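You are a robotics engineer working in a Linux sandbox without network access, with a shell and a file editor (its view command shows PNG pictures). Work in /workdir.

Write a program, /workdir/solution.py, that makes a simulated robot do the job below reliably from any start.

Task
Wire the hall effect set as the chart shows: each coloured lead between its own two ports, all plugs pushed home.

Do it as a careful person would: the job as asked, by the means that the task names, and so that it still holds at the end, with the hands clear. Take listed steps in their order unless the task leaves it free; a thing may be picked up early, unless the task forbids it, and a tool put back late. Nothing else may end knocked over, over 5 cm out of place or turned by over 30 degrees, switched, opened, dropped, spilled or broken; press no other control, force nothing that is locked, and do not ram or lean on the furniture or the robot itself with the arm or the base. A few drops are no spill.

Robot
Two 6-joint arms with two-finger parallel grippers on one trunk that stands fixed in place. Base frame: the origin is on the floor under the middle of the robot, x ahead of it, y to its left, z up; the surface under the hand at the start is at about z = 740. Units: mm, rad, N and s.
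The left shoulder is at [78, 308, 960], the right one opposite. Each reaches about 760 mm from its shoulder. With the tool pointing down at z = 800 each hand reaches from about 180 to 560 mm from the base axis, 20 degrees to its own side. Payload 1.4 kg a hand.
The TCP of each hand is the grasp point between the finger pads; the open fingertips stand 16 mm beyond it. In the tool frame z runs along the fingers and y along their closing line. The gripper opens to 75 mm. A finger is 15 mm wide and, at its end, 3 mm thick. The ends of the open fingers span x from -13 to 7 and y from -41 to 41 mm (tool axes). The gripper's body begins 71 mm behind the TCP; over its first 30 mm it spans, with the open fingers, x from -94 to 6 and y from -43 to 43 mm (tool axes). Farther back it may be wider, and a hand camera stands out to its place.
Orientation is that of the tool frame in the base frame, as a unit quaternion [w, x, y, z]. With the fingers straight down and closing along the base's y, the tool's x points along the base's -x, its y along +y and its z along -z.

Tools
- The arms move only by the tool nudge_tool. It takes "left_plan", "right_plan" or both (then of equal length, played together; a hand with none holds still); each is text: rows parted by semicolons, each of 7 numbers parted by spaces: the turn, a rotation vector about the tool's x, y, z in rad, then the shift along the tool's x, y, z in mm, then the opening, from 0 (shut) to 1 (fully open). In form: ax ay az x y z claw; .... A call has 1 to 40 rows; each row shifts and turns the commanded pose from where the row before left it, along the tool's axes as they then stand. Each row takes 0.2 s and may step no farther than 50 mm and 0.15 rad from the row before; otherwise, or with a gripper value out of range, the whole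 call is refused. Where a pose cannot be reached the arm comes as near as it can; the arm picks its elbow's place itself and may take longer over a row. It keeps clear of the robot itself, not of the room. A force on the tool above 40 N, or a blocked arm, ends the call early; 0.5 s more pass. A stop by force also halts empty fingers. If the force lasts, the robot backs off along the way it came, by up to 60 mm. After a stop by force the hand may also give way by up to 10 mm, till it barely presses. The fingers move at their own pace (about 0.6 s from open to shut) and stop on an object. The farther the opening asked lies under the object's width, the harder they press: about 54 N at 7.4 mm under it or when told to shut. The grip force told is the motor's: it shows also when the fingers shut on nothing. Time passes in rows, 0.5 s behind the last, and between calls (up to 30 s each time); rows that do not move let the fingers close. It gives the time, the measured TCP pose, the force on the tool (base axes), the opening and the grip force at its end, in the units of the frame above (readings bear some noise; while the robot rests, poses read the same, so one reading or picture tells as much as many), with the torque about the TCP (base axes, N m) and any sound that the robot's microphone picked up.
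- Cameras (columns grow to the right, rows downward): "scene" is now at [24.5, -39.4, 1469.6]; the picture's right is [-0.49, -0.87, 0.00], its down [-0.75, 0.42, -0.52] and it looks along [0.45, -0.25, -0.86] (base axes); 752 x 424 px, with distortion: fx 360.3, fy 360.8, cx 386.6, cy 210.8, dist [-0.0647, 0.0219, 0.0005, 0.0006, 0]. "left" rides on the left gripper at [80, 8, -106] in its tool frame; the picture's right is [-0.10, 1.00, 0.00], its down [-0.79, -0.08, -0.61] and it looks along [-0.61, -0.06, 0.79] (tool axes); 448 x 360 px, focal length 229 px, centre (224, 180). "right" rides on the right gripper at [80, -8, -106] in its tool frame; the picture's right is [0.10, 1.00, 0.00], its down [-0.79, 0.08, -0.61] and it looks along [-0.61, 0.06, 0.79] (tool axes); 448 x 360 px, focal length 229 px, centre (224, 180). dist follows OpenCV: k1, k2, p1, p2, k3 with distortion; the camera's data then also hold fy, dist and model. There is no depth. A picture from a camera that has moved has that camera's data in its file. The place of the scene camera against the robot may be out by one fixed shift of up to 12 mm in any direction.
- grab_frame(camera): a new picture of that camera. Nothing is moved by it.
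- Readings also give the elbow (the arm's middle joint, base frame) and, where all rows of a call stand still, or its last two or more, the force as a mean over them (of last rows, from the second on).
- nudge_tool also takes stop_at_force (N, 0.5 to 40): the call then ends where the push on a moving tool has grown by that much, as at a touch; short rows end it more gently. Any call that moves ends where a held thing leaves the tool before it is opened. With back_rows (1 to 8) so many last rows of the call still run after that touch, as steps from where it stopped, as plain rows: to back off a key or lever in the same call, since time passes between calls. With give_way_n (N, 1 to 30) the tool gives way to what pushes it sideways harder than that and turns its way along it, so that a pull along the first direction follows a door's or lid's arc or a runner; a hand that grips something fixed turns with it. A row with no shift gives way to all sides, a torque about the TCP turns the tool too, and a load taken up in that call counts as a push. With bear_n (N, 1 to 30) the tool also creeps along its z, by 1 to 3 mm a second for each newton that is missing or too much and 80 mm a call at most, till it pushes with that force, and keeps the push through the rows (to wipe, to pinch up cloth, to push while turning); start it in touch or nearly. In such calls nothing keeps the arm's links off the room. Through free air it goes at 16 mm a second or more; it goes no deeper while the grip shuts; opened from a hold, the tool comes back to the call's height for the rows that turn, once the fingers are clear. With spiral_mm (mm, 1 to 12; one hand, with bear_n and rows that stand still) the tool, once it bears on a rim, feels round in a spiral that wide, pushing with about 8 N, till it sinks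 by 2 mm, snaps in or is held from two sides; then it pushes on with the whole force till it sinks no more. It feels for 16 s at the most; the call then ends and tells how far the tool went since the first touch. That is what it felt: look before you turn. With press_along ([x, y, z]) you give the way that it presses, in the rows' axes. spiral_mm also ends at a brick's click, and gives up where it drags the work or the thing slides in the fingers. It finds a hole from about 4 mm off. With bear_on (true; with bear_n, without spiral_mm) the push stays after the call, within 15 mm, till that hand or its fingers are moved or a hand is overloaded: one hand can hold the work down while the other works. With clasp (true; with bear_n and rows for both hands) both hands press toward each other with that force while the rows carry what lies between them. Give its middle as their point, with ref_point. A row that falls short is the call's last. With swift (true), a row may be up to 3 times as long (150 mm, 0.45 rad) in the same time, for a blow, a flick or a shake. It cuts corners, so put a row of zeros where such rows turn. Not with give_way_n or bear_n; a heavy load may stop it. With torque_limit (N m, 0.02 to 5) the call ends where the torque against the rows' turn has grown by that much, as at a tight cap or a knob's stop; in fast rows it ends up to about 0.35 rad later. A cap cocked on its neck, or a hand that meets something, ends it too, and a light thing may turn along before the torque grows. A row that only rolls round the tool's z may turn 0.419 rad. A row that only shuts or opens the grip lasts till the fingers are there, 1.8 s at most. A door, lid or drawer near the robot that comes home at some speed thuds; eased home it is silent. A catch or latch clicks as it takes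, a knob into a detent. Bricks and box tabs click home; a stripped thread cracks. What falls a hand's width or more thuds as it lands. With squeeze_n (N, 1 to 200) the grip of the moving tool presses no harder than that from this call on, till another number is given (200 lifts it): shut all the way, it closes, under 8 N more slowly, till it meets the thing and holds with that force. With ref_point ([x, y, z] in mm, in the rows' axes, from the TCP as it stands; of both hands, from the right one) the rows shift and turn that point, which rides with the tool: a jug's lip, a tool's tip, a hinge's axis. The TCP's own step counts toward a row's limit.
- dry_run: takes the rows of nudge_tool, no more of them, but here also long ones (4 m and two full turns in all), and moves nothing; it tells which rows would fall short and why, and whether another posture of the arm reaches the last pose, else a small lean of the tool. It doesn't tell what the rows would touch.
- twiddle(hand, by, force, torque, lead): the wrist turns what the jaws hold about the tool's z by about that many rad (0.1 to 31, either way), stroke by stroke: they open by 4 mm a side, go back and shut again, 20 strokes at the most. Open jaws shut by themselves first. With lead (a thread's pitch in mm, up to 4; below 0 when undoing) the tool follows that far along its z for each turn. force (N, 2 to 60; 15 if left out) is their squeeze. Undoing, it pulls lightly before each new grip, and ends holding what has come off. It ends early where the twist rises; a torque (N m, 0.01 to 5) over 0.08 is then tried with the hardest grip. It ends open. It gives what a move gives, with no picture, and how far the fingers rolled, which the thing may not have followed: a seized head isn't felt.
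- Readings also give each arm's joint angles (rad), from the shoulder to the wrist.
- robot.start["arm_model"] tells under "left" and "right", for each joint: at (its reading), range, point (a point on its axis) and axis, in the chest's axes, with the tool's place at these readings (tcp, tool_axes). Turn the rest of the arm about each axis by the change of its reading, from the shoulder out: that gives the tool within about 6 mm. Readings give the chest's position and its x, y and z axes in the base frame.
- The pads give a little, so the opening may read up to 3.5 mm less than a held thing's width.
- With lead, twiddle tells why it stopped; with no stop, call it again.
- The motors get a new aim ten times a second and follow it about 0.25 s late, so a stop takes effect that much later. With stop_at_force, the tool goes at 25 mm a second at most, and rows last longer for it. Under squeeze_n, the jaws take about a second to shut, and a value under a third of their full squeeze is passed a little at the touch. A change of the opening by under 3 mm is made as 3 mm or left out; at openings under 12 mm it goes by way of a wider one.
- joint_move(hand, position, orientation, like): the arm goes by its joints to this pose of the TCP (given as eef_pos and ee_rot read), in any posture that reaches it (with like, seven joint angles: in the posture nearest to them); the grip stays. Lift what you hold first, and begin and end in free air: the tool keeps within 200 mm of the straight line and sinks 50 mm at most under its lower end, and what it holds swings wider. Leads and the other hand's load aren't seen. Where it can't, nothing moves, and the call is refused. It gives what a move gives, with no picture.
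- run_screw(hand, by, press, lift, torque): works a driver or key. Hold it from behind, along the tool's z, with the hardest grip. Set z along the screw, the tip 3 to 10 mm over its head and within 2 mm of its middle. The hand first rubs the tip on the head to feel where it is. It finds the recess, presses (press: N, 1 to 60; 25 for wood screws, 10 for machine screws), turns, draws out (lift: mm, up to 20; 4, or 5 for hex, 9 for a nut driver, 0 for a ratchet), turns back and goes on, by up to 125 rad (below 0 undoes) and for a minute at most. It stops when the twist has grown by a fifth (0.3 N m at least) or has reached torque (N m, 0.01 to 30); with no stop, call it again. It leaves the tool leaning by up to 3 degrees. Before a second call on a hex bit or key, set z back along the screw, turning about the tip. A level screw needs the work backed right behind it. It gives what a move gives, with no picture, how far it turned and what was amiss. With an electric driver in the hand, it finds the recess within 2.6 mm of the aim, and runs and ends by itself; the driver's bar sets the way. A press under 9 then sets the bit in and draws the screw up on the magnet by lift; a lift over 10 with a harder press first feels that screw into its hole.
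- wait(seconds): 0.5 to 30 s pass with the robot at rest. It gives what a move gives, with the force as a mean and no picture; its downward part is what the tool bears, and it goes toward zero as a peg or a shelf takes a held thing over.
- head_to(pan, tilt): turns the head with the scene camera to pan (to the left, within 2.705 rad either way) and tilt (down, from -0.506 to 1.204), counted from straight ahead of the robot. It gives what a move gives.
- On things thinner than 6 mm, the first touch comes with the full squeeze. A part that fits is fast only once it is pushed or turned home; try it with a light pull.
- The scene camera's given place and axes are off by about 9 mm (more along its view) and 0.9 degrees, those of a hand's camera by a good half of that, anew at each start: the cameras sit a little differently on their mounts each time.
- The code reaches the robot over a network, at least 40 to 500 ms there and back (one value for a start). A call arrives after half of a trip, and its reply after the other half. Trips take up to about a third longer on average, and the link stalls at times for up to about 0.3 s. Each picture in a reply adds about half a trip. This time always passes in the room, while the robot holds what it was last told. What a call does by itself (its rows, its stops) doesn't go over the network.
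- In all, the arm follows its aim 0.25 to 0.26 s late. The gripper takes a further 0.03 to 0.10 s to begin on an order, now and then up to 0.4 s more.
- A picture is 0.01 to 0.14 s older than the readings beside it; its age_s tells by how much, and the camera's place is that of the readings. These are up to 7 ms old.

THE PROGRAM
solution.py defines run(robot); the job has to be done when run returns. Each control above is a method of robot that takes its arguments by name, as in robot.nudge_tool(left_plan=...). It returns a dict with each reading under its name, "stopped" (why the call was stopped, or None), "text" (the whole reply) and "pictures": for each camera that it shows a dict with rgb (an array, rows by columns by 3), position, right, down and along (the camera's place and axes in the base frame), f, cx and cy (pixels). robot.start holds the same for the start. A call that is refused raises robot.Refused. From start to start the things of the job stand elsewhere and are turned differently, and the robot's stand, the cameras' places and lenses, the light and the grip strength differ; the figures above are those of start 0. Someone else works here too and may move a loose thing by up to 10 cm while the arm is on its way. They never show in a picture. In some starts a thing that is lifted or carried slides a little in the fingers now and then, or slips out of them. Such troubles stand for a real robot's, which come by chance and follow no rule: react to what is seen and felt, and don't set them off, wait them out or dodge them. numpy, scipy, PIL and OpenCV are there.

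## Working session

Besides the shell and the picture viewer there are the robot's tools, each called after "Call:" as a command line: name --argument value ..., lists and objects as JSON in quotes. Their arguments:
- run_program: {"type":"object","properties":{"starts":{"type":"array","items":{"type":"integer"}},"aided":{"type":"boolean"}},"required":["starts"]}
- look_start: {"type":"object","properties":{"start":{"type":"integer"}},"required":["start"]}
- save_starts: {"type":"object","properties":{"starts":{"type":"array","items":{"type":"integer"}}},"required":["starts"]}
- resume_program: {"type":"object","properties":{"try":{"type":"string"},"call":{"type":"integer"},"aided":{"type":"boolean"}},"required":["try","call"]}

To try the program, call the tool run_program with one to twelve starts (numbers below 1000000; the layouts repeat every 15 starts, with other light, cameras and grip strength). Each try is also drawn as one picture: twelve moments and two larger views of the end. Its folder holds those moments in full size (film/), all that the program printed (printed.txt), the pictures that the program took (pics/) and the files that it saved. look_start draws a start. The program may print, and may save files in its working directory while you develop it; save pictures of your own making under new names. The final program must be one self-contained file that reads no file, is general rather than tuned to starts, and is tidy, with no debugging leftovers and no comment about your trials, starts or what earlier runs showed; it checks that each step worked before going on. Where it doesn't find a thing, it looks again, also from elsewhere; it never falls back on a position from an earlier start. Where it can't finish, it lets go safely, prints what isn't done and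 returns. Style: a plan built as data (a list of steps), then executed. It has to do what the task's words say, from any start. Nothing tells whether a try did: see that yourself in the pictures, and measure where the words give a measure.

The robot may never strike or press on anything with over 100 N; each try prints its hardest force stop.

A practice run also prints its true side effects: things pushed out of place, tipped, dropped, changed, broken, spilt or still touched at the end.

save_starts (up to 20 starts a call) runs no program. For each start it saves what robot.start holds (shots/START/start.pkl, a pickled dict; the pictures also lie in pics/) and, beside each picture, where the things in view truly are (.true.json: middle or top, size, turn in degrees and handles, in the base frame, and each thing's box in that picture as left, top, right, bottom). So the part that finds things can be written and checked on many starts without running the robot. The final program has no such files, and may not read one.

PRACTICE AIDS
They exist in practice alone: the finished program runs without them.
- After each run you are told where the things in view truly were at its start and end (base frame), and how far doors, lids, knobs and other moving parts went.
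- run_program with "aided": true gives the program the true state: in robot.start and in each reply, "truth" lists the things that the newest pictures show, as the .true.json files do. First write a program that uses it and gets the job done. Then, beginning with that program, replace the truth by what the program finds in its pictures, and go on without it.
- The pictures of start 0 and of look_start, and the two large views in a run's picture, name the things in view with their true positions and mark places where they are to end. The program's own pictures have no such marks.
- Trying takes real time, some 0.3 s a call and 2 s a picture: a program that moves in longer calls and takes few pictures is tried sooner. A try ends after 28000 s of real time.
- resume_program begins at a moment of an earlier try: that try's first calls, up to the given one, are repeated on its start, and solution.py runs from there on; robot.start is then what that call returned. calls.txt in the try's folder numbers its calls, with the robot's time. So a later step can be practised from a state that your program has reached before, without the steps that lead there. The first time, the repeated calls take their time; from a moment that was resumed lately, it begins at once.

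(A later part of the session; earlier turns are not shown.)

```bash
cd /workdir && cat src/g_job.py
```

```text
# ---------------------------------------------------------------- the job

HEAD_TILT = 0.92
CARRY_HEIGHT = 75.0           # of the fingertips over the table
SEATING_FORCES = (14, 17, 20, 22, 24, 26)
WIGGLE, WIDE_WIGGLE = (0.028, 0.028), (0.1, 0.03)      # rad, up and down and to the sides
PIN_DROOP = 1.0               # mm
GIVE = 0.33                   # mm by which the readings run ahead of the pin for each newton
SAG = 0.0009                  # rad by which the pin dips for each newton
HELD_WIDTHS = (8.0, 11.6)


class Job:
    """The steps of the wiring, and what is known between them."""

    def __init__(self, robot):
        self.robot = robot
        self.arms = [Arm(robot, side) for side in ("left", "right")]
        self.arms[0].other, self.arms[1].other = self.arms[::-1]
        self.bench = self.chart = self.head = self.seen = None
        self.arm = self.colour = self.held = None     # the arm at work, its plug's colour and pose in the tool frame
        self.pan = 0.0
        self.filled = {}          # the colour in each port that has its plug
        self.unseated = set()     # ports whose plug has not snapped in
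        self.freed = set()        # leads that were lifted clear of the others
        self.mishaps = []         # where grips have failed

    def open_ports(self, colour=None):
        return [port for port in (self.chart[colour] if colour else range(len(PORTS))) if port not in self.filled]

    # looking at the bench

    def park(self):
        """Takes the empty hands up and out of the scene camera's view."""
        for arm in self.arms:
            if np.abs(arm.joints - arm.parked).max() > 0.25:
                low = self.bench is not None and arm.tool[2, 3] < 130
                up = [shifted(arm.tool, UP * (130 - arm.tool[2, 3]) - AHEAD * 20)] if low else []
                arm.move(*(up if arm.route(up) is not None else []), arm.parked, speed=235, rest=0)

    def scene_views(self):
        """Pictures of the bench in its frame: first the usual one, then with the head turned elsewhere."""
        self.park()
        for pan, tilt in ((0, 0), (0.3, 0.05), (-0.3, 0.05), (0, -0.15), (0, 0.2)):
            wanted = [self.pan + pan, HEAD_TILT + tilt]
            if self.head != wanted:
                self.robot.head_to(pan=wanted[0], tilt=wanted[1])
                self.head = wanted
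            view = View(self.robot.grab_frame(camera="scene")["pictures"]["scene"])
            bench, fit = find_bench(view, self.bench)
            if fit > (0.8 if self.bench is None else 0.6):
                yield view.moved(inverse(bench) @ view.frame), bench

    def find_set(self):
        for view, bench in self.scene_views():
            self.chart = read_chart(view)
            if self.chart:
                self.bench, self.pan = bench, math.atan2(bench[1, 3], bench[0, 3])
                for arm in self.arms:
                    arm.calibration.bench = bench
                return
        raise Trouble("the three boxes and their chart are not seen clearly")

    def calibrate(self, arm):
        """Looks at the sockets from poses like those of the work, until the arm knows where it is."""
        self.park()
        arm.calibration.errors[BENCH] = arm.other.calibration.errors[BENCH]
        out, good, way_in = arm.outward, 0, UP * 60
        for number in range(12):
            back, inner = max(-170, 365 - arm.bench[0, 3]), out * 20 - arm.bench[1, 3]
            x, y, z, yaw, tilt, roll, opening = [
                (back, out * 156, 110, 0, 0.8, 0, 75), (back + 30, inner + out * 40, 80, -out * 0.3, 0.7, 0, 75),
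                (back, inner, 65, out * 0.5, 0.45, 0, 24), (-80, inner + out * 20, 65, 0, 0.5, out * 0.4, 12),
                (-80, out * 270, 65, 0, 0.55, 0, 24), (back, out * 300, 65, -out * 0.6, 0.45, 0, 24)][number % 6]
            tool = pose([x, y, z], turn([-roll, 0, 0]) @ hand_rotation(yaw, tilt))
            if number >= 6 and good >= 4:
                return
            if (good or z > 70) and arm.can_move(shifted(tool, way_in), tool):
                arm.opening = opening
                arm.move(shifted(tool, way_in), tool)
                arm.look(self.open_ports())
                good, way_in = good + (len(arm.sockets) >= 3), UP * 0
        if good < 3:
            raise Trouble(f"the {arm.side} hand's camera does not find the sockets")

    def survey(self, colour):
        """A survey and the loose plugs of a colour in it; looks from elsewhere where none is seen."""
        for view, _ in self.scene_views():
            survey = Survey(view)
            plugs = survey.plugs(colour)[:len(self.open_ports(colour))]
            if plugs:
                return survey, plugs
        raise Trouble(f"no loose {colour} plug is seen")

    # choosing

    def grips(self, plugs, survey):
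        """All ways to take one of the plugs, the best first."""
        found = []
        for plug, arm, backward in itertools.product(plugs, self.arms, (False, True)):
            for tilt in TILTS:
                grip = Grip(arm, plug, tilt, backward)
                if grip.is_possible(self.filled):
                    grip.risk = copy.copy(grip).avoid(survey.view, survey.shares, 3.0)
                    failed = sum(np.linalg.norm(place - plug.position) < 20 for place in self.mishaps)
                    grip.cost += grip.risk + 5 * failed + 8 * max(0.7 - plug.score, 0)
                    found.append(grip)
        return sorted(found, key=lambda grip: grip.cost)

    def deliveries(self, grips, ports):
        """Pairs of a grip and a port that its arm can take the plug to, the best first."""
        found = []
        for grip, port in itertools.product(grips, ports):
            reach = None if grip.backward else roll_for(grip.arm, grip.held(), port)
            if reach:
                found.append((grip.cost + reach[1] + np.linalg.norm(PORTS[port] - grip.plug.position) / 150, grip, port))
        return [(grip, port) for _, grip, port in sorted(found, key=lambda option: option[0])]

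    def places(self, survey, colour, port, allowed):
        """Free places, the best first, from which an arm could take a plug to a port."""
        distance = np.mean([arm.bench[0, 3] for arm in self.arms])
        options = grid(np.arange(max(365 - distance, MAT_FRONT + 70), -104, 15.0), np.arange(-360, 361, 15.0), [0, -0.45, 0.45])
        points = np.c_[options[:, :2], [SLEEVE_RADIUS] * len(options)]
        ahead = yaw_rotations(options[:, 2])[:, :, 0]
        costs = (sum(survey.crowding(colour, points + ahead * along) * weight for along, weight in ((-22, 10), (-6, 22), (12, 10)))
                 + np.linalg.norm(points - PORTS[port], axis=1) / 200 + np.abs(options[:, 2])
                 + np.maximum(395 - distance - options[:, 0], 0) / 40 + np.maximum(options[:, 0] + 135, 0) / 30)
        takers = [(arm, tilt) for arm in self.arms for tilt in (0.5, 0.6)
                  if roll_for(arm, Grip(arm, Plug(colour, points[0], 0), tilt).held(), port)]
        for k in np.argsort(costs):
            place = Plug(colour, points[k], options[k, 2])
            if allowed(place) and any(Grip(arm, Plug(colour, points[k] - LEFT * arm.outward * 30 + AHEAD * 10, place.yaw), tilt)
                                      .is_possible(self.filled) for arm, tilt in takers):
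                yield place

    def setting_down(self, grip, place):
        """The grip as it stands when it has laid its plug at a place; None if the arm cannot do that."""
        moved = copy.copy(grip)
        moved.plug, moved.aside, moved.opening = place, 0.0, 20.0
        return moved if moved.is_possible(self.filled) else None

    def plan_lift(self, grip, ports, survey):
        """Actions that lift a lead clear by one plug, lay the other where it can be taken, and deliver or set down the first."""
        colour, arm = grip.plug.colour, grip.arm
        port = next((port for _, port in self.deliveries([grip], ports)), None)
        if port is None:
            port, other = sorted(ports, key=lambda p: -arm.outward * PORTS[p, 1])
            downs = (self.setting_down(grip, place) for place in self.places(survey, colour, port, lambda p: self.setting_down(grip, p)))
            ends = [(down.plug.position, (self.set_down, down)) for down in itertools.islice(downs, 0, 30, 6)]
        else:
            other = next(p for p in ports if p != port)
            ends = [(PORTS[port], (self.insert, port))]
        for end, last in ends:
            def allowed(place):
                offset = apply(inverse(place.frame), end)
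                return (abs(offset[1]) > 70 and np.linalg.norm(offset) < 280
                        and all(arm.solve(tool) is not None for tool in laying_path(grip, place, end)))
            for tail in itertools.islice(self.places(survey, colour, other, allowed), 0, 40, 4):
                path = laying_path(grip, tail, end)
                if arm.can_move(*path):
                    return [(self.pick, grip), (self.lift_out, path), last]
        return None

    def plan_shift(self, grip, ports, survey):
        """Actions that set a plug down where it can be taken to its port."""
        colour = grip.plug.colour
        anchors = [PORTS[port] for port in self.chart[colour] if port in self.filled]

        def allowed(place):
            return (all(np.linalg.norm(place.position - anchor) < 330 for anchor in anchors)
                    and np.linalg.norm(place.position - grip.plug.position) > 25 and self.setting_down(grip, place))
        place = next(self.places(survey, colour, ports[0], allowed), None)
        return place and [(self.pick, grip), (self.set_down, self.setting_down(grip, place))]

    def next_actions(self, colour):
        """What to do next for a lead, as a list of actions with their arguments."""
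        ports = self.open_ports(colour)
        survey, plugs = self.survey(colour)
        self.seen = survey
        grips = self.grips(plugs, survey)
        direct = self.deliveries(grips, ports)
        clean = [(grip, port) for grip, port in direct if grip.risk < 5]
        if len(ports) == 2:
            both = [(a, p) for a, p in clean if any(b.plug is not a.plug and q != p for b, q in clean)]
            far = any(np.linalg.norm(PORTS[port] - grip.plug.position) > 260 for grip, port in both[:1])
            tangled = colour not in self.freed and (far or survey.touches(colour, set(self.filled.values())))
            choices = [] if tangled else both or (clean if colour in self.freed else [])
        else:
            choices = direct
        for grip, port in choices[:6]:
            if grip.arm.can_move(grip.tool(120), grip.tool()):
                return [(self.pick, grip), (self.insert, port)]
        served = {id(grip) for grip, _ in direct}
        for grip in sorted(grips, key=lambda grip: grip.cost - 2 * (id(grip) in served))[:8]:
            actions = grip.arm.can_move(grip.tool(120), grip.tool()) and (
                len(ports) == 2 and self.plan_lift(grip, ports, survey) or self.plan_shift(grip, ports, survey))
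            if actions:
                return actions
        raise Trouble(f"no hand can take a {colour} plug")

    # handling a plug

    def pick(self, grip):
        """Takes a lying plug: looks at it from above, sets the fingertips on the table beside it, and closes."""
        arm, colour, expected = grip.arm, grip.plug.colour, grip.plug
        self.arm, self.colour = arm, colour
        self.mishaps.append(expected.position)
        arm.opening = 25.0
        arm.move(grip.tool(120), grip.tool(50))
        view, hidden = arm.look(self.open_ports())
        shares = table_shares(view, 61, hidden)
        x, y, _ = expected.position
        near = [plug for plug in find_plugs(view, shares[colour], colour, table_area(x - 45, x + 45, y - 45, y + 45), 4)
                if plug.score > 0.55 and abs(wrap(plug.yaw - expected.yaw)) < 0.6]
        if not near:
            raise Trouble(f"the {expected} is not there")
        grip.plug = min(near, key=lambda plug: np.linalg.norm(plug.position - expected.position))
        grip.avoid(view, shares, 2.0)
        if not grip.is_possible(self.filled):
            raise Trouble(f"the {grip.plug} cannot be taken as it lies")
        arm.opening = grip.opening
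        arm.move(shifted(grip.tool(32), -heading(grip.plug.yaw + math.pi * grip.backward) * 3), grip.tool(15), speed=120)
        self.touch_table(arm, grip)
        touch, self.held = (arm.q, arm.taken_up), grip.held(arm.tool)
        arm.grip(0)
        if not HELD_WIDTHS[0] < arm.width < HELD_WIDTHS[1]:
            width = arm.width
            arm.grip(grip.opening)
            raise Trouble(f"the fingers closed to {width} mm on the {grip.plug}")
        arm.learn_table(*touch)
        self.measure(arm)
        arm.move(shifted(arm.tool, UP * 22), speed=100, rest=0)
        self.mishaps.pop()

    def touch_table(self, arm, grip):
        arm.move(grip.tool(2), speed=50, rest=0)
        arm.press([grip.tool()], -UP, 2.5, FINGER_TIP * [1, 0, 1])

    def measure(self, arm):
        arm.look(self.open_ports(), empty=False)

    def check_held(self, arm):
        if arm.width < HELD_WIDTHS[0] - 4:
            raise Trouble(f"the {self.colour} plug has left the fingers")

    def lift_out(self, path):
        """Lifts the held lead until it hangs free, then lays it down along a path."""
        arm = self.arm
        arm.move(*raising_path(arm, arm.tool), path[0], speed=170, rest=4)
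        self.check_held(arm)
        arm.move(*path[1:], speed=150, rest=0)
        self.freed.add(self.colour)

    def carry(self, arm, tool):
        """Waypoints that carry the held plug over the other leads to above a pose."""
        here = arm.tool
        up = shifted(here, UP * (CARRY_HEIGHT - here[2, 3]) + (tool[:3, 3] - here[:3, 3]) * [0.15, 0.15, 0])
        return [up] if here[2, 3] < CARRY_HEIGHT and arm.solve(up) is not None else []

    def set_down(self, grip):
        """Lays the held plug on the table and lets go of it."""
        arm = self.arm
        arm.move(*self.carry(arm, grip.tool()), grip.tool(CARRY_HEIGHT - 15), grip.tool(14), speed=170)
        self.check_held(arm)
        self.touch_table(arm, grip)
        arm.grip(grip.opening)
        arm.move(grip.tool(35), speed=120, rest=0)

    def insert(self, port):
        """Brings the held plug's pin to a port, feels for the hole and pushes the plug home."""
        arm = self.arm
        reach = roll_for(arm, self.held, port)
        if not reach:
            raise Trouble(f"the {arm.side} arm does not reach port {PORT_NAMES[port]}")
        roll = reach[0]
        before = shifted(aimed(self.held, port, roll, -55), UP * 22)
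        arm.move(*self.carry(arm, before), before, aimed(self.held, port, roll, -27), speed=190)
        self.check_held(arm)
        self.measure(arm)
        offsets = grid(*[np.arange(-8, 8.1, 0.5)] * 2)
        belief = (1 + np.sum(((offsets - [0, PIN_DROOP]) / [1.3, 2.0]) ** 2, axis=1) / 4) ** -3
        for attempt in range(7):
            chance = cv2.GaussianBlur(belief.reshape(33, 33), (0, 0), 3.0, borderType=cv2.BORDER_CONSTANT)
            shift = offsets[chance.argmax()]
            if attempt:
                arm.move(aimed(self.held, port, roll, -26, shift), speed=100, rest=0)
            arm.move(aimed(self.held, port, roll, -8, shift), speed=70)
            arm.move(aimed(self.held, port, roll, 3, shift), speed=45, rest=0)
            touched = apply(arm.tool @ self.held, PIN) - PORTS[port]
            if self.sinks_in(port, roll):
                self.filled[port] = self.colour
                self.push_home(port, roll)
                return
            self.check_held(arm)
            belief *= 1 - 0.9 / (1 + np.exp((np.linalg.norm(offsets - touched[1:], axis=1) - 2.0) / 0.4))
        arm.move(aimed(self.held, port, roll, -30), speed=100, rest=0)
        raise Trouble(f"the {self.colour} plug does not go into port {PORT_NAMES[port]}")

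    def shove(self, port, roll, force, wiggle=None):
        """Pushes the held plug toward a port, perhaps wiggling it; gives how deep its pin then is."""
        arm, pin = self.arm, apply(self.held, PIN)
        leans = [(0, 0), *(wiggle * heading(angle)[:2] for angle in np.arange(9) * math.pi / 4), (0, 0)] if wiggle else [(0, 0)]
        depth, *shift = apply(arm.tool, pin) - PORTS[port]
        try:
            arm.press([aimed(self.held, port, roll, depth + 3, shift, (pitch - SAG * force, yaw)) for pitch, yaw in leans], AHEAD, force, pin)
        except Trouble:
            force = 3
        return apply(arm.tool, pin)[0] - GIVE * force

    def sinks_in(self, port, roll):
        """Whether the pin gives way to a push, as it does in the hole and not on the box's front."""
        self.arm.sounds.clear()
        first = self.shove(port, roll, 3)
        depth = self.shove(port, roll, 11)
        if 0.4 < depth - first < 2.5 and depth < 8:
            depth = self.shove(port, roll, 13, WIDE_WIGGLE)
        if depth - first > 2.5 or depth > 8 or self.arm.has_heard("snap"):
            return True
        self.arm.relax()
        return False

    def push_home(self, port, roll):
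        """Pushes harder and harder until the plug snaps in, with a new grip between tries; then lets go."""
        arm = self.arm
        for force in SEATING_FORCES * 3:
            if arm.has_heard("snap"):
                break
            self.shove(port, roll, force, WIGGLE)
            if force == SEATING_FORCES[-1] and not arm.has_heard("snap"):
                arm.relax()
                arm.grip(16.0)
                arm.move(shifted(arm.tool, -AHEAD * 12), shifted(arm.tool, -AHEAD * 2), speed=50)
                arm.grip(0)
        (self.unseated.discard if arm.has_heard("snap") else self.unseated.add)(port)
        arm.relax()
        self.let_go(arm, roll)

    def let_go(self, arm, roll):
        arm.grip(23.0)
        arm.move(shifted(arm.tool, turn([roll, 0, 0]) @ [-14, 0, 32]), speed=100, rest=0)

    def recover(self):
        """Sets down what a hand still holds, and opens the hands."""
        arm = self.arm
        if arm and arm.opening == 0 and arm.width > HELD_WIDTHS[0] - 4:
            tilt = math.acos(np.clip(-self.held[2, 2], -1, 1))
            grip = Grip(arm, Plug(self.colour, arm.tool[:3, 3], 0.0), tilt, backward=self.held[0, 0] > 0)
            try:
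                self.set_down(self.plan_shift(grip, self.open_ports(self.colour), self.seen)[1][1])
            except (Trouble, TypeError):
                pass
        if arm and arm.opening == 0:
            arm.grip(22.0)

    # the steps of the plan

    def wire(self, colour):
        """Works on a lead until both its plugs are home."""
        for _ in range(8):
            if not self.open_ports(colour):
                return
            try:
                for action, argument in self.next_actions(colour):
                    action(argument)
            except Trouble as trouble:
                print(f"{colour} lead: {trouble}")
                self.recover()

    def order(self):
        """The colours in the order of work: those whose plugs lie nearest to the boxes, and would be covered, come first."""
        survey = Survey(next(self.scene_views())[0])
        return sorted(COLOURS, key=lambda colour: -min([plug.position[0] for plug in survey.plugs(colour)[:2]], default=-500))
```

```bash
cd /workdir && cat src/c_bench.py dev/harness.py dev/m1.py; cat sm.sh b.sh; nproc; free -g
```

```text
# ---------------------------------------------------------------- the set in pictures

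# The bench frame has its origin on the table under the middle of the three boxes' fronts; x points into the boxes.
TABLE_HEIGHT, BOX_HEIGHT, BOX_DEPTH, ROW_END, PORT_HEIGHT = 740.0, 70.0, 100.0, 325.0, 35.0
MAT_END, MAT_FRONT = 425.0, -335.0
PORT_NAMES = ["GUARD", "OUT+", "OUT-", "SHIELD", "1", "2", "3", "4", "PROBE", "HI", "LO", "FIELD"]
PORTS = np.array([[0, y, PORT_HEIGHT] for y in (290, 245, 200, 112.5, 67.5, 22.5, -22.5, -67.5, -112.5, -200, -245, -290)])
ON_STAGE = np.abs(PORTS[:, 1]) < 150          # light rings on the dark stage; the others are dark on cream
AHEAD, LEFT, UP = np.eye(3)


def level_pose(x, y, z, yaw):
    return pose([x, y, z], turn([0, 0, yaw]))


def box_probes():
    """Points on and around the three boxes, and how light each should look."""
    stage, sides = np.arange(-140, 141, 20.0), np.r_[np.arange(170, 321, 15.0), np.arange(-320, -169, 15.0)]
    patches = [(grid([5, 50, 95], stage[np.abs(stage) > 45], [BOX_HEIGHT]), -0.8),
               (grid([0], stage, [6, 20]), -1.0),
               (grid([5, 13, 55], sides, [BOX_HEIGHT]), 1.2),
               (grid([25, 45, 75, 95], [-320, -170, 170, 320], [BOX_HEIGHT]), 1.2),
               (grid([0], sides, [8, 20, 64]), 0.2),
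               (grid([-7], stage, [0]), -0.1),
               (grid([106], sides, [BOX_HEIGHT]), 0.0),
               (grid([5, 25, 45, 75, 95], [-330, 330], [BOX_HEIGHT]), 0.0),
               (grid([25, 45, 75], [-160, -150, 150, 160], [BOX_HEIGHT]), -0.3)]
    return np.vstack([points for points, _ in patches]), np.concatenate([[light] * len(points) for points, light in patches])


def find_bench(view, near=None):
    """The bench frame in the frame of a scene picture, and how well the boxes fit there (1 at best)."""
    probes, lights = box_probes()
    lights = unit(lights - lights.mean())
    steps = np.linspace(-1, 1, 5)
    tries = grid(np.arange(400, 701, 20.0), np.arange(-260, 261, 20.0), np.arange(-0.3, 0.31, 0.075))
    if near is not None:
        tries = np.r_[near[:2, 3], math.atan2(near[1, 0], near[0, 0])] + grid(steps * 20, steps * 20, steps * 0.03)
    for blur, span in ((5, 14.0), (3, 6.0), (1.7, 2.5), (1.3, 1.0), (1.3, 0.0)):
        points = probes @ yaw_rotations(tries[:, 2]).transpose(0, 2, 1) + np.c_[tries[:, :2], [TABLE_HEIGHT] * len(tries)][:, None]
        values = sample(cv2.GaussianBlur(view.grey, (0, 0), blur), view.project(points), view.grey.mean())
        scores = values @ lights / (values.std(axis=1) * math.sqrt(len(lights)) + 30)
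        x, y, yaw = tries[scores.argmax()]
        tries = grid(x + steps * span, y + steps * span, yaw + steps * span / 250)
    return level_pose(x, y, TABLE_HEIGHT, yaw), scores.max()


def socket_pattern(on_stage, scale):
    """How a socket looks at so many cells a millimetre, and the cells that count."""
    steps = np.arange(-int(10.5 * scale), int(10.5 * scale) + 1) / scale
    radius = np.hypot(*np.meshgrid(steps, steps))
    ring, hole = (1 / (1 + np.exp((radius - size) / 0.45)) for size in (7.0, 2.5))
    return ring - hole if on_stage else -ring, radius < 10


def socket_candidates(view):
    """Pixels that look like sockets, each with whether it is of the stage's kind."""
    face = plane_grid(UP * PORT_HEIGHT, -LEFT, -UP, np.arange(-400, 400.0), np.arange(-75, 75.0))
    pixels = view.project(face)
    image = sample(view.grey, pixels)
    found = []
    for on_stage in (False, True):
        score = correlate(image, *socket_pattern(on_stage, 1), grain=4.0)
        found += [(pixels[row, column], on_stage) for row, column in peaks(score, 0.7, 9)[:14]]
    return found


def locate_socket(view, pixel, on_stage, hidden):
    """The exact pixel of a socket near a pixel, or None where it is not seen whole."""
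    steps = np.arange(-42, 43) / 3
    middle = view.on_plane(pixel, np.zeros(3), AHEAD)
    pixels = view.project(plane_grid(middle, -LEFT, -UP, steps, steps))
    rim = pixels[18:67:4, 18:67:4]
    if not view.sees(rim).all() or sample(hidden, rim, 1.0).mean() > 0.04:
        return None
    score = correlate(sample(view.grey, pixels), *socket_pattern(on_stage, 3), grain=4.0)[33:52, 33:52]
    row, column = np.unravel_index(score.argmax(), score.shape)
    down, right = (np.array([row, column]) + peak_offset(score, row, column) - 9) / 3
    return view.project(middle - UP * down - LEFT * right) if score.max() > 0.8 else None


def find_sockets(view, hidden, ports, doubt):
    """Pixels of those of the ports that a hand's picture shows, if its camera is turned by up to doubt rad."""
    found = socket_candidates(view)
    if not found or not ports:
        return {}
    eye, ports = view.frame[:3, 3], np.array(ports)
    seen = view.rays(np.array([pixel for pixel, _ in found]))
    seen /= np.linalg.norm(seen, axis=1, keepdims=True)
    distance = np.linalg.norm(PORTS[ports] - eye, axis=1)
    wanted = (PORTS[ports] - eye) / distance[:, None]
    alike = np.array([[on_stage == ON_STAGE[port] for port in ports] for _, on_stage in found])
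    pairs = np.argwhere(alike & (np.linalg.norm(seen[:, None] - wanted, axis=2) < doubt))
    best, matches, twist = 0.0, [], np.eye(3)
    for (a, i), (b, j) in itertools.combinations_with_replacement(pairs.tolist(), 2):
        if (a == b) != (i == j):
            continue
        u, _, vt = np.linalg.svd(wanted[[i, j]].T @ seen[[a, b]] + 1e-3 * np.eye(3))
        rotation = u @ np.diag([1, 1, np.linalg.det(u @ vt)]) @ vt
        misses = np.where(alike, np.linalg.norm((seen @ rotation.T)[:, None] - wanted, axis=2) * distance, 99)
        near = np.flatnonzero(misses.min(axis=0) < 4 + 30 * doubt)
        score = np.sum(1 - misses.min(axis=0)[near] / 25) - 0.8 * (np.linalg.norm(turn_vector(rotation)) / doubt) ** 2
        if score > best:
            best, matches, twist = score, [(ports[k], found[misses[:, k].argmin()][0]) for k in near], rotation
    turned = view.moved(pose(eye, twist @ view.frame[:3, :3]))
    exact = {int(port): locate_socket(turned, pixel, ON_STAGE[port], hidden) for port, pixel in matches}
    return {port: pixel for port, pixel in exact.items() if pixel is not None}


# A finger as convex parts; each point is tool x, distance out from the pad, tool z.
FINGER_TIP = np.array([6.0, 1.2, 16.0])
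FINGER_END = np.array([[6, 0, 16], [6, 2.4, 16], [-5, 0, 16], [-5, 2.4, 16], [-29, 0, -12], [-29, 6, -12], [6, 0, -12], [6, 7, -12.0]])
FINGER_ROOT = np.array([[-29, 0, -12], [-29, 6, -12], [6, 0, -12], [6, 7, -12], [7, 24, -53], [6, 25, -64], [6, 0, -64], [-66, 0, -64.0]])
PALM = grid([-94.0, 6], [-43.0, 43], [-101.0, -62])


def on_finger(points, opening, way):
    """Points of the finger model in the tool frame; way is 1 or -1, the finger's side."""
    return (points + LEFT * opening / 2) * [1, way, 1]


def outline_mask(view, parts, scale=1, corner=(0, 0), size=None):
    """Where convex parts cover the picture, or a window of it drawn scale times as fine."""
    mask = np.zeros(size or view.grey.shape, np.uint8)
    for points in parts:
        pixels = np.clip((view.project(points) - corner + 0.5) * scale - 0.5, -5e3, 5e3)
        cv2.fillConvexPoly(mask, cv2.convexHull(np.round(pixels * 16).astype(np.int32)), 1, shift=4)
    return mask.astype(np.float32)


def hand_mask(view, opening):
    """Where the gripper hides the picture; the view's frame is the camera's pose on the tool."""
    fingers = [on_finger(part, opening, way) for part in (FINGER_END, FINGER_ROOT) for way in (-1, 1)]
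    return outline_mask(view, fingers + [PALM])


def find_fingertips(view, opening, reach):
    """Pixels of the fingertips that stand out clearly; the view's frame is the camera's pose on the tool."""
    tips = {}
    for way in (-1, 1):
        expected = view.project(on_finger(FINGER_TIP, opening, way))
        column, row = np.round(expected).astype(int)
        shape = outline_mask(view, [on_finger(FINGER_END, opening, way)], 4, (column - 9, row - 5), (80, 76))
        shape = cv2.GaussianBlur(cv2.resize(shape, (19, 20), interpolation=cv2.INTER_AREA), (0, 0), 0.6)
        window = np.log(view.grey[row - 5 - reach:row + 15 + reach, column - 9 - reach:column + 10 + reach] + 25)
        score = cv2.matchTemplate(window, -shape, cv2.TM_CCOEFF_NORMED)
        down, right = np.unravel_index(score.argmax(), score.shape)
        if score.max() > 0.9 and 0 < min(down, right) and max(down, right) < 2 * reach:
            tips[way] = expected + (np.array([down, right]) + peak_offset(score, down, right) - reach)[::-1]
    return tips

import pickle, time, sys
np.set_printoptions(suppress=True, linewidth=200, precision=2)
LOG = []
LOGFILE = open('log.pkl', 'wb')
def flush(keep=0):
    while len(LOG) > keep: pickle.dump(LOG.pop(0), LOGFILE)
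    LOGFILE.flush()
def note(kind, **kw): flush(6); LOG.append(dict(kind=kind, **kw))
class Spy:
    def __init__(self, robot):
        self.robot, self.start, self.Refused = robot, robot.start, robot.Refused; self.time = 0; self.calls = 0; self.truth = robot.start.get('truth'); pickle.dump(robot.start, LOGFILE)
    def __getattr__(self, name):
        def call(**kw):
            r = getattr(self.robot, name)(**kw); self.calls += 1
            self.time = r.get('time', self.time); self.truth = r.get('truth', self.truth)
            if name == 'grab_frame': self.pic = r['pictures'][kw['camera']]; note('pic', cam=kw['camera'], pic=self.pic, truth=r.get('truth'), call=self.calls, time=self.time)
            else: note('call', name=name, kw=kw, call=self.calls, time=self.time, reply={k: v for k, v in r.items() if k != 'pictures'})
            for line in r.get('text', '').splitlines():
                if line.startswith('heard') and 'snap' not in line: print('   ', self.calls, line)
            if r.get('stopped') and 'blocked' not in r['stopped']: print('   ', self.calls, r['stopped'][:100])
            return r
        return call
_look = Arm.look
def look(self, *a, **k):
    before = self.tool; e0 = self.calibration.errors.copy(); d0 = self.calibration.doubt.copy()
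    v, h = _look(self, *a, **k)
    LOG[-1].update(q=self.q.copy(), c=self.command.copy(), width=self.width, frame=v.frame, tool=self.tool, before=before, mount=self.mount, bench=self.bench, bench0=self.calibration.bench, sockets=self.sockets, errors=self.calibration.errors.copy(), e0=e0, d0=d0, args=(a, k))
    return v, h
Arm.look = look
_follow = Arm.follow
def follow(self, path, rest=1):
    q0, c0, j0, lag = self.q.copy(), self.command.copy(), self.joints, {w: l.copy() for w, l in self.lag.items()}
    _follow(self, path, rest)
    note('move', side=self.side, q0=q0, c0=c0, j0=j0, lag=lag, path=np.array(path), q=self.q.copy(), c=self.command.copy(), joints=self.joints, rest=rest, time=self.reply['time'],
         err=difference(self.chain.forward(self.joints), self.chain.forward(path[-1])))
Arm.follow = follow
def save(robot): flush()
def truth_of(job):
    a = job.arm; T = [t for t in (job.robot.truth or []) if t['name'] == job.colour + ' plug']
    if not T: return None
    tcp = a.chain.forward(a.q)[:3, 3]; t = min(T, key=lambda t: np.linalg.norm(np.array(t['centre']) - tcp))
    return t['centre'], t['yaw'], t.get('tilt')
def traced(name):
    f = getattr(Job, name)
    def g(self, *a, **k):
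        d = a[0]
        if isinstance(d, Grip): d = f'{d.arm.side} {d.plug} tilt {d.tilt} back {d.backward} cost {d.cost:.1f}'
        elif isinstance(d, list): d = d[0][:3, 3]
        print(f'[{self.robot.time:.0f} #{self.robot.calls}] {name} {d}'); note('step', name=name, arg=str(d), call=self.robot.calls, time=self.robot.time)
        return f(self, *a, **k)
    setattr(Job, name, g)
for _n in ('pick', 'lift_out', 'set_down', 'insert'): traced(_n)
_measure = Job.measure
def measure(self, arm, *a, **k):
    h0 = self.held.copy(); r = _measure(self, arm, *a, **k)
    for l in LOG[-1:]:
        if l['kind'] == 'pic': l.update(held0=h0, held=self.held.copy(), colour=self.colour, true=truth_of(self))
    return r
Job.measure = measure
SEQ = []
_shove = Job.shove
def shove(self, port, roll, force, wiggle=None):
    d = _shove(self, port, roll, force, wiggle)
    SEQ.append(f"{force}{'W' if wiggle == WIDE_WIGGLE else ''}:{d:.1f}" + '!' * bool(self.arm.has_heard('snap')) + 'b' * bool(np.abs(self.arm.command - self.arm.q).max() < 0.02))
    return d
Job.shove = shove
_sinks = Job.sinks_in
def sinks_in(self, port, roll):
    t0, tr0 = apply(self.arm.tool @ self.held, PIN) - PORTS[port], truth_of(self); SEQ.clear()
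    r = _sinks(self, port, roll)
    note('push', port=port, side=self.arm.side, roll=roll, touch=t0, true0=tr0, seq=list(SEQ), ok=r, true1=truth_of(self), colour=self.colour, held=self.held.copy(), call=self.robot.calls)
    print('    try', PORT_NAMES[port], 'roll', roll, 'touch', t0.round(1), tr0 or '', *SEQ, 'IN' if r else 'miss'); SEQ.clear()
    return r
Job.sinks_in = sinks_in
_home = Job.push_home
def push_home(self, port, roll):
    _home(self, port, roll); print('    home', *SEQ, 'UNSEATED' * (port in self.unseated)); note('home', seq=list(SEQ), port=port, colour=self.colour); SEQ.clear()
Job.push_home = push_home
import traceback
def run(robot):
    robot = Spy(robot); tb = ''
    try:
        job = Job(robot); job.find_set()
        for a in job.arms: job.calibrate(a)
        order = job.order(); print(order)
        for c in order + order: job.wire(c)
        job.park(); s = Survey(next(job.scene_views())[0])
        end = f'FILLED {len(job.filled)} seen {sum(s.is_filled(p, c) for p, c in job.filled.items())} unseated {job.unseated}'
    except Exception as e:
        print(traceback.format_exc()); end = 'CRASH ' + repr(e)[:150]
    finally: save(robot)
    for _ in range(30): print(' ' * 90)
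    print(end)
#!/bin/bash
# summary of runs: troubles only
for r in runs/$1_*; do echo "== $r: picks $(grep -c '] pick' $r/printed.txt) lifts $(grep -c '] lift_out' $r/printed.txt) tries $(grep -c '  try ' $r/printed.txt) in $(grep -c ' IN$' $r/printed.txt)"; grep -v -E '^\[|^    try|^    home.*[0-9!b] *$|^ *$' $r/printed.txt | cut -c1-170 | tail -${2:-14}; done
#!/bin/bash
cd /workdir; cat src/*.py dev/harness.py dev/$1.py > solution.py; python3 -m py_compile solution.py && echo built
2
               total        used        free      shared  buff/cache   available
Mem:               3           0           3           0           0           3
Swap:              0           0           0
```

```bash
cd /workdir && ./sm.sh 016 2>&1 | cut -c1-260 | head -150; ls runs/016_start2
```

```text
== runs/016_start10: picks 27 lifts 5 tries 21 in 10
white lead: the white plug at -80, 47, turned -50 cannot be taken as it lies
white lead: the white plug at -79, 47, turned -51 cannot be taken as it lies
white lead: the white plug at -80, 47, turned -50 cannot be taken as it lies
white lead: the white plug at -80, 47, turned -50 cannot be taken as it lies
white lead: the white plug at -81, 47, turned -51 cannot be taken as it lies
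white lead: the white plug at -80, 47, turned -50 cannot be taken as it lies
white lead: the white plug at -80, 46, turned -50 cannot be taken as it lies
white lead: the white plug at -82, 47, turned -50 cannot be taken as it lies
white lead: the white plug at -81, 47, turned -50 cannot be taken as it lies
white lead: the white plug at -80, 47, turned -51 cannot be taken as it lies
white lead: the white plug at -80, 46, turned -51 cannot be taken as it lies
white lead: the white plug at -80, 46, turned -50 cannot be taken as it lies
white lead: the white plug at -80, 46, turned -50 cannot be taken as it lies
FILLED 10 seen 10 unseated {0}
== runs/016_start11: picks 13 lifts 4 tries 20 in 11
black lead: no hand can take a black plug
black lead: no hand can take a black plug
black lead: no hand can take a black plug
black lead: no hand can take a black plug
black lead: no hand can take a black plug
black lead: no hand can take a black plug
black lead: no hand can take a black plug
black lead: no hand can take a black plug
black lead: no hand can take a black plug
black lead: no hand can take a black plug
black lead: no hand can take a black plug
black lead: no hand can take a black plug
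black lead: no hand can take a black plug
FILLED 11 seen 11 unseated set()
== runs/016_start2: picks 23 lifts 4 tries 14 in 11
green lead: no hand can take a green plug
blue lead: the fingers closed to 2.6 mm on the blue plug at -135, -42, turned -48
    389 stopped in row 8 (right hand): the force on the tool passed its limit at 40 N (the readings are from
    405 stopped in row 8 (right hand): the force on the tool passed its limit at 40 N (the readings are from
    home 14:12.0b 17:12.2b 20:12.6b 22:13.2b 24:18.8b 26:18.2b 14:24.9b 17:24.1b 20:24.3b 22:24.7b 24:25.3b 26:24.9b 14:24.8b 17:24.2b 20:24.6b 22:25.0b 24:25.0b 26:24.7b
green lead: no hand can take a green plug
green lead: the green plug at -83, 95, turned -57 cannot be taken as it lies
green lead: the green plug at -83, 97, turned -55 cannot be taken as it lies
green lead: the green plug at -84, 97, turned -57 cannot be taken as it lies
green lead: the green plug at -84, 96, turned -57 cannot be taken as it lies
green lead: the green plug at -83, 96, turned -55 cannot be taken as it lies
green lead: no hand can take a green plug
green lead: the green plug at -87, 101, turned -55 cannot be taken as it lies
FILLED 11 seen 10 unseated {10}
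== runs/016_start3: picks 14 lifts 3 tries 13 in 12
    209 stopped in row 2 (right hand): the force on the tool passed its limit at 40 N (the readings are from
yellow lead: right arm: stopped in row 2 (right hand): the force on the tool passed its limit at 40 N (the readings are from after the stop); the commanded pose is now th
white lead: the fingers closed to 0.0 mm on the white plug at -98, 24, turned -57
FILLED 12 seen 7 unseated set()
== runs/016_start4: picks 17 lifts 5 tries 33 in 12
red lead: the red plug does not go into port OUT+
red lead: the red plug does not go into port OUT+
    294 stopped in row 2 (left hand): the force on the tool passed its limit at 40 N (the readings are from 
red lead: left arm: stopped in row 2 (left hand): the force on the tool passed its limit at 40 N (the readings are from after the stop); the commanded pose is now the mea
yellow lead: the yellow plug does not go into port HI
FILLED 12 seen 12 unseated set()
== runs/016_start5: picks 14 lifts 4 tries 22 in 12
white lead: the white plug does not go into port PROBE
    343 stopped in row 2 (left hand): the force on the tool passed its limit at 40 N (the readings are from 
blue lead: left arm: stopped in row 2 (left hand): the force on the tool passed its limit at 40 N (the readings are from after the stop); the commanded pose is now the me
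FILLED 12 seen 12 unseated set()
== runs/016_start6: picks 13 lifts 7 tries 16 in 12
    280 stopped in row 6 (right hand): the force on the tool passed its limit at 50 N (the readings are from
yellow lead: right arm: stopped in row 6 (right hand): the force on the tool passed its limit at 50 N (the readings are from after the stop); the commanded pose is now th
    282 stopped in row 8 (right hand): the force on the tool passed its limit at 49 N (the readings are from
    284 heard: thud
FILLED 12 seen 12 unseated set()
== runs/016_start7: picks 14 lifts 5 tries 22 in 12
red lead: the red plug does not go into port 1
blue lead: the fingers closed to 2.5 mm on the blue plug at -146, -49, turned 50
FILLED 12 seen 12 unseated set()
== runs/016_start8: picks 18 lifts 5 tries 14 in 11
    393 stopped in row 9 (right hand): the force on the tool passed its limit at 40 N (the readings are from
    407 stopped in row 8 (right hand): the force on the tool passed its limit at 40 N (the readings are from
    home 14:15.9b 17:15.8b 20:15.9b 22:16.1b 24:16.1b 26:16.1b 14:24.3b 17:23.2b 20:23.5b 22:23.9b 24:24.0b 26:24.0b 14:23.8b 17:23.9b 20:24.1b 22:24.2b 24:23.9b 26:24.4b
    431 heard: thud
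yellow lead: right arm cannot reach [-169.  -87.   32.]
red lead: no hand can take a red plug
red lead: no hand can take a red plug
red lead: no hand can take a red plug
red lead: no hand can take a red plug
red lead: no hand can take a red plug
red lead: no hand can take a red plug
red lead: no hand can take a red plug
red lead: no hand can take a red plug
FILLED 11 seen 10 unseated {11}
== runs/016_start9: picks 18 lifts 5 tries 58 in 11
black lead: no hand can take a black plug
black lead: no hand can take a black plug
black lead: no hand can take a black plug
black lead: no hand can take a black plug
black lead: no hand can take a black plug
black lead: no hand can take a black plug
black lead: no hand can take a black plug
black lead: no hand can take a black plug
black lead: no hand can take a black plug
black lead: no hand can take a black plug
black lead: no hand can take a black plug
black lead: no hand can take a black plug
black lead: no hand can take a black plug
FILLED 11 seen 11 unseated {10}
calls.txt
film
film.png
log.pkl
pics
printed.txt
solution.py
```

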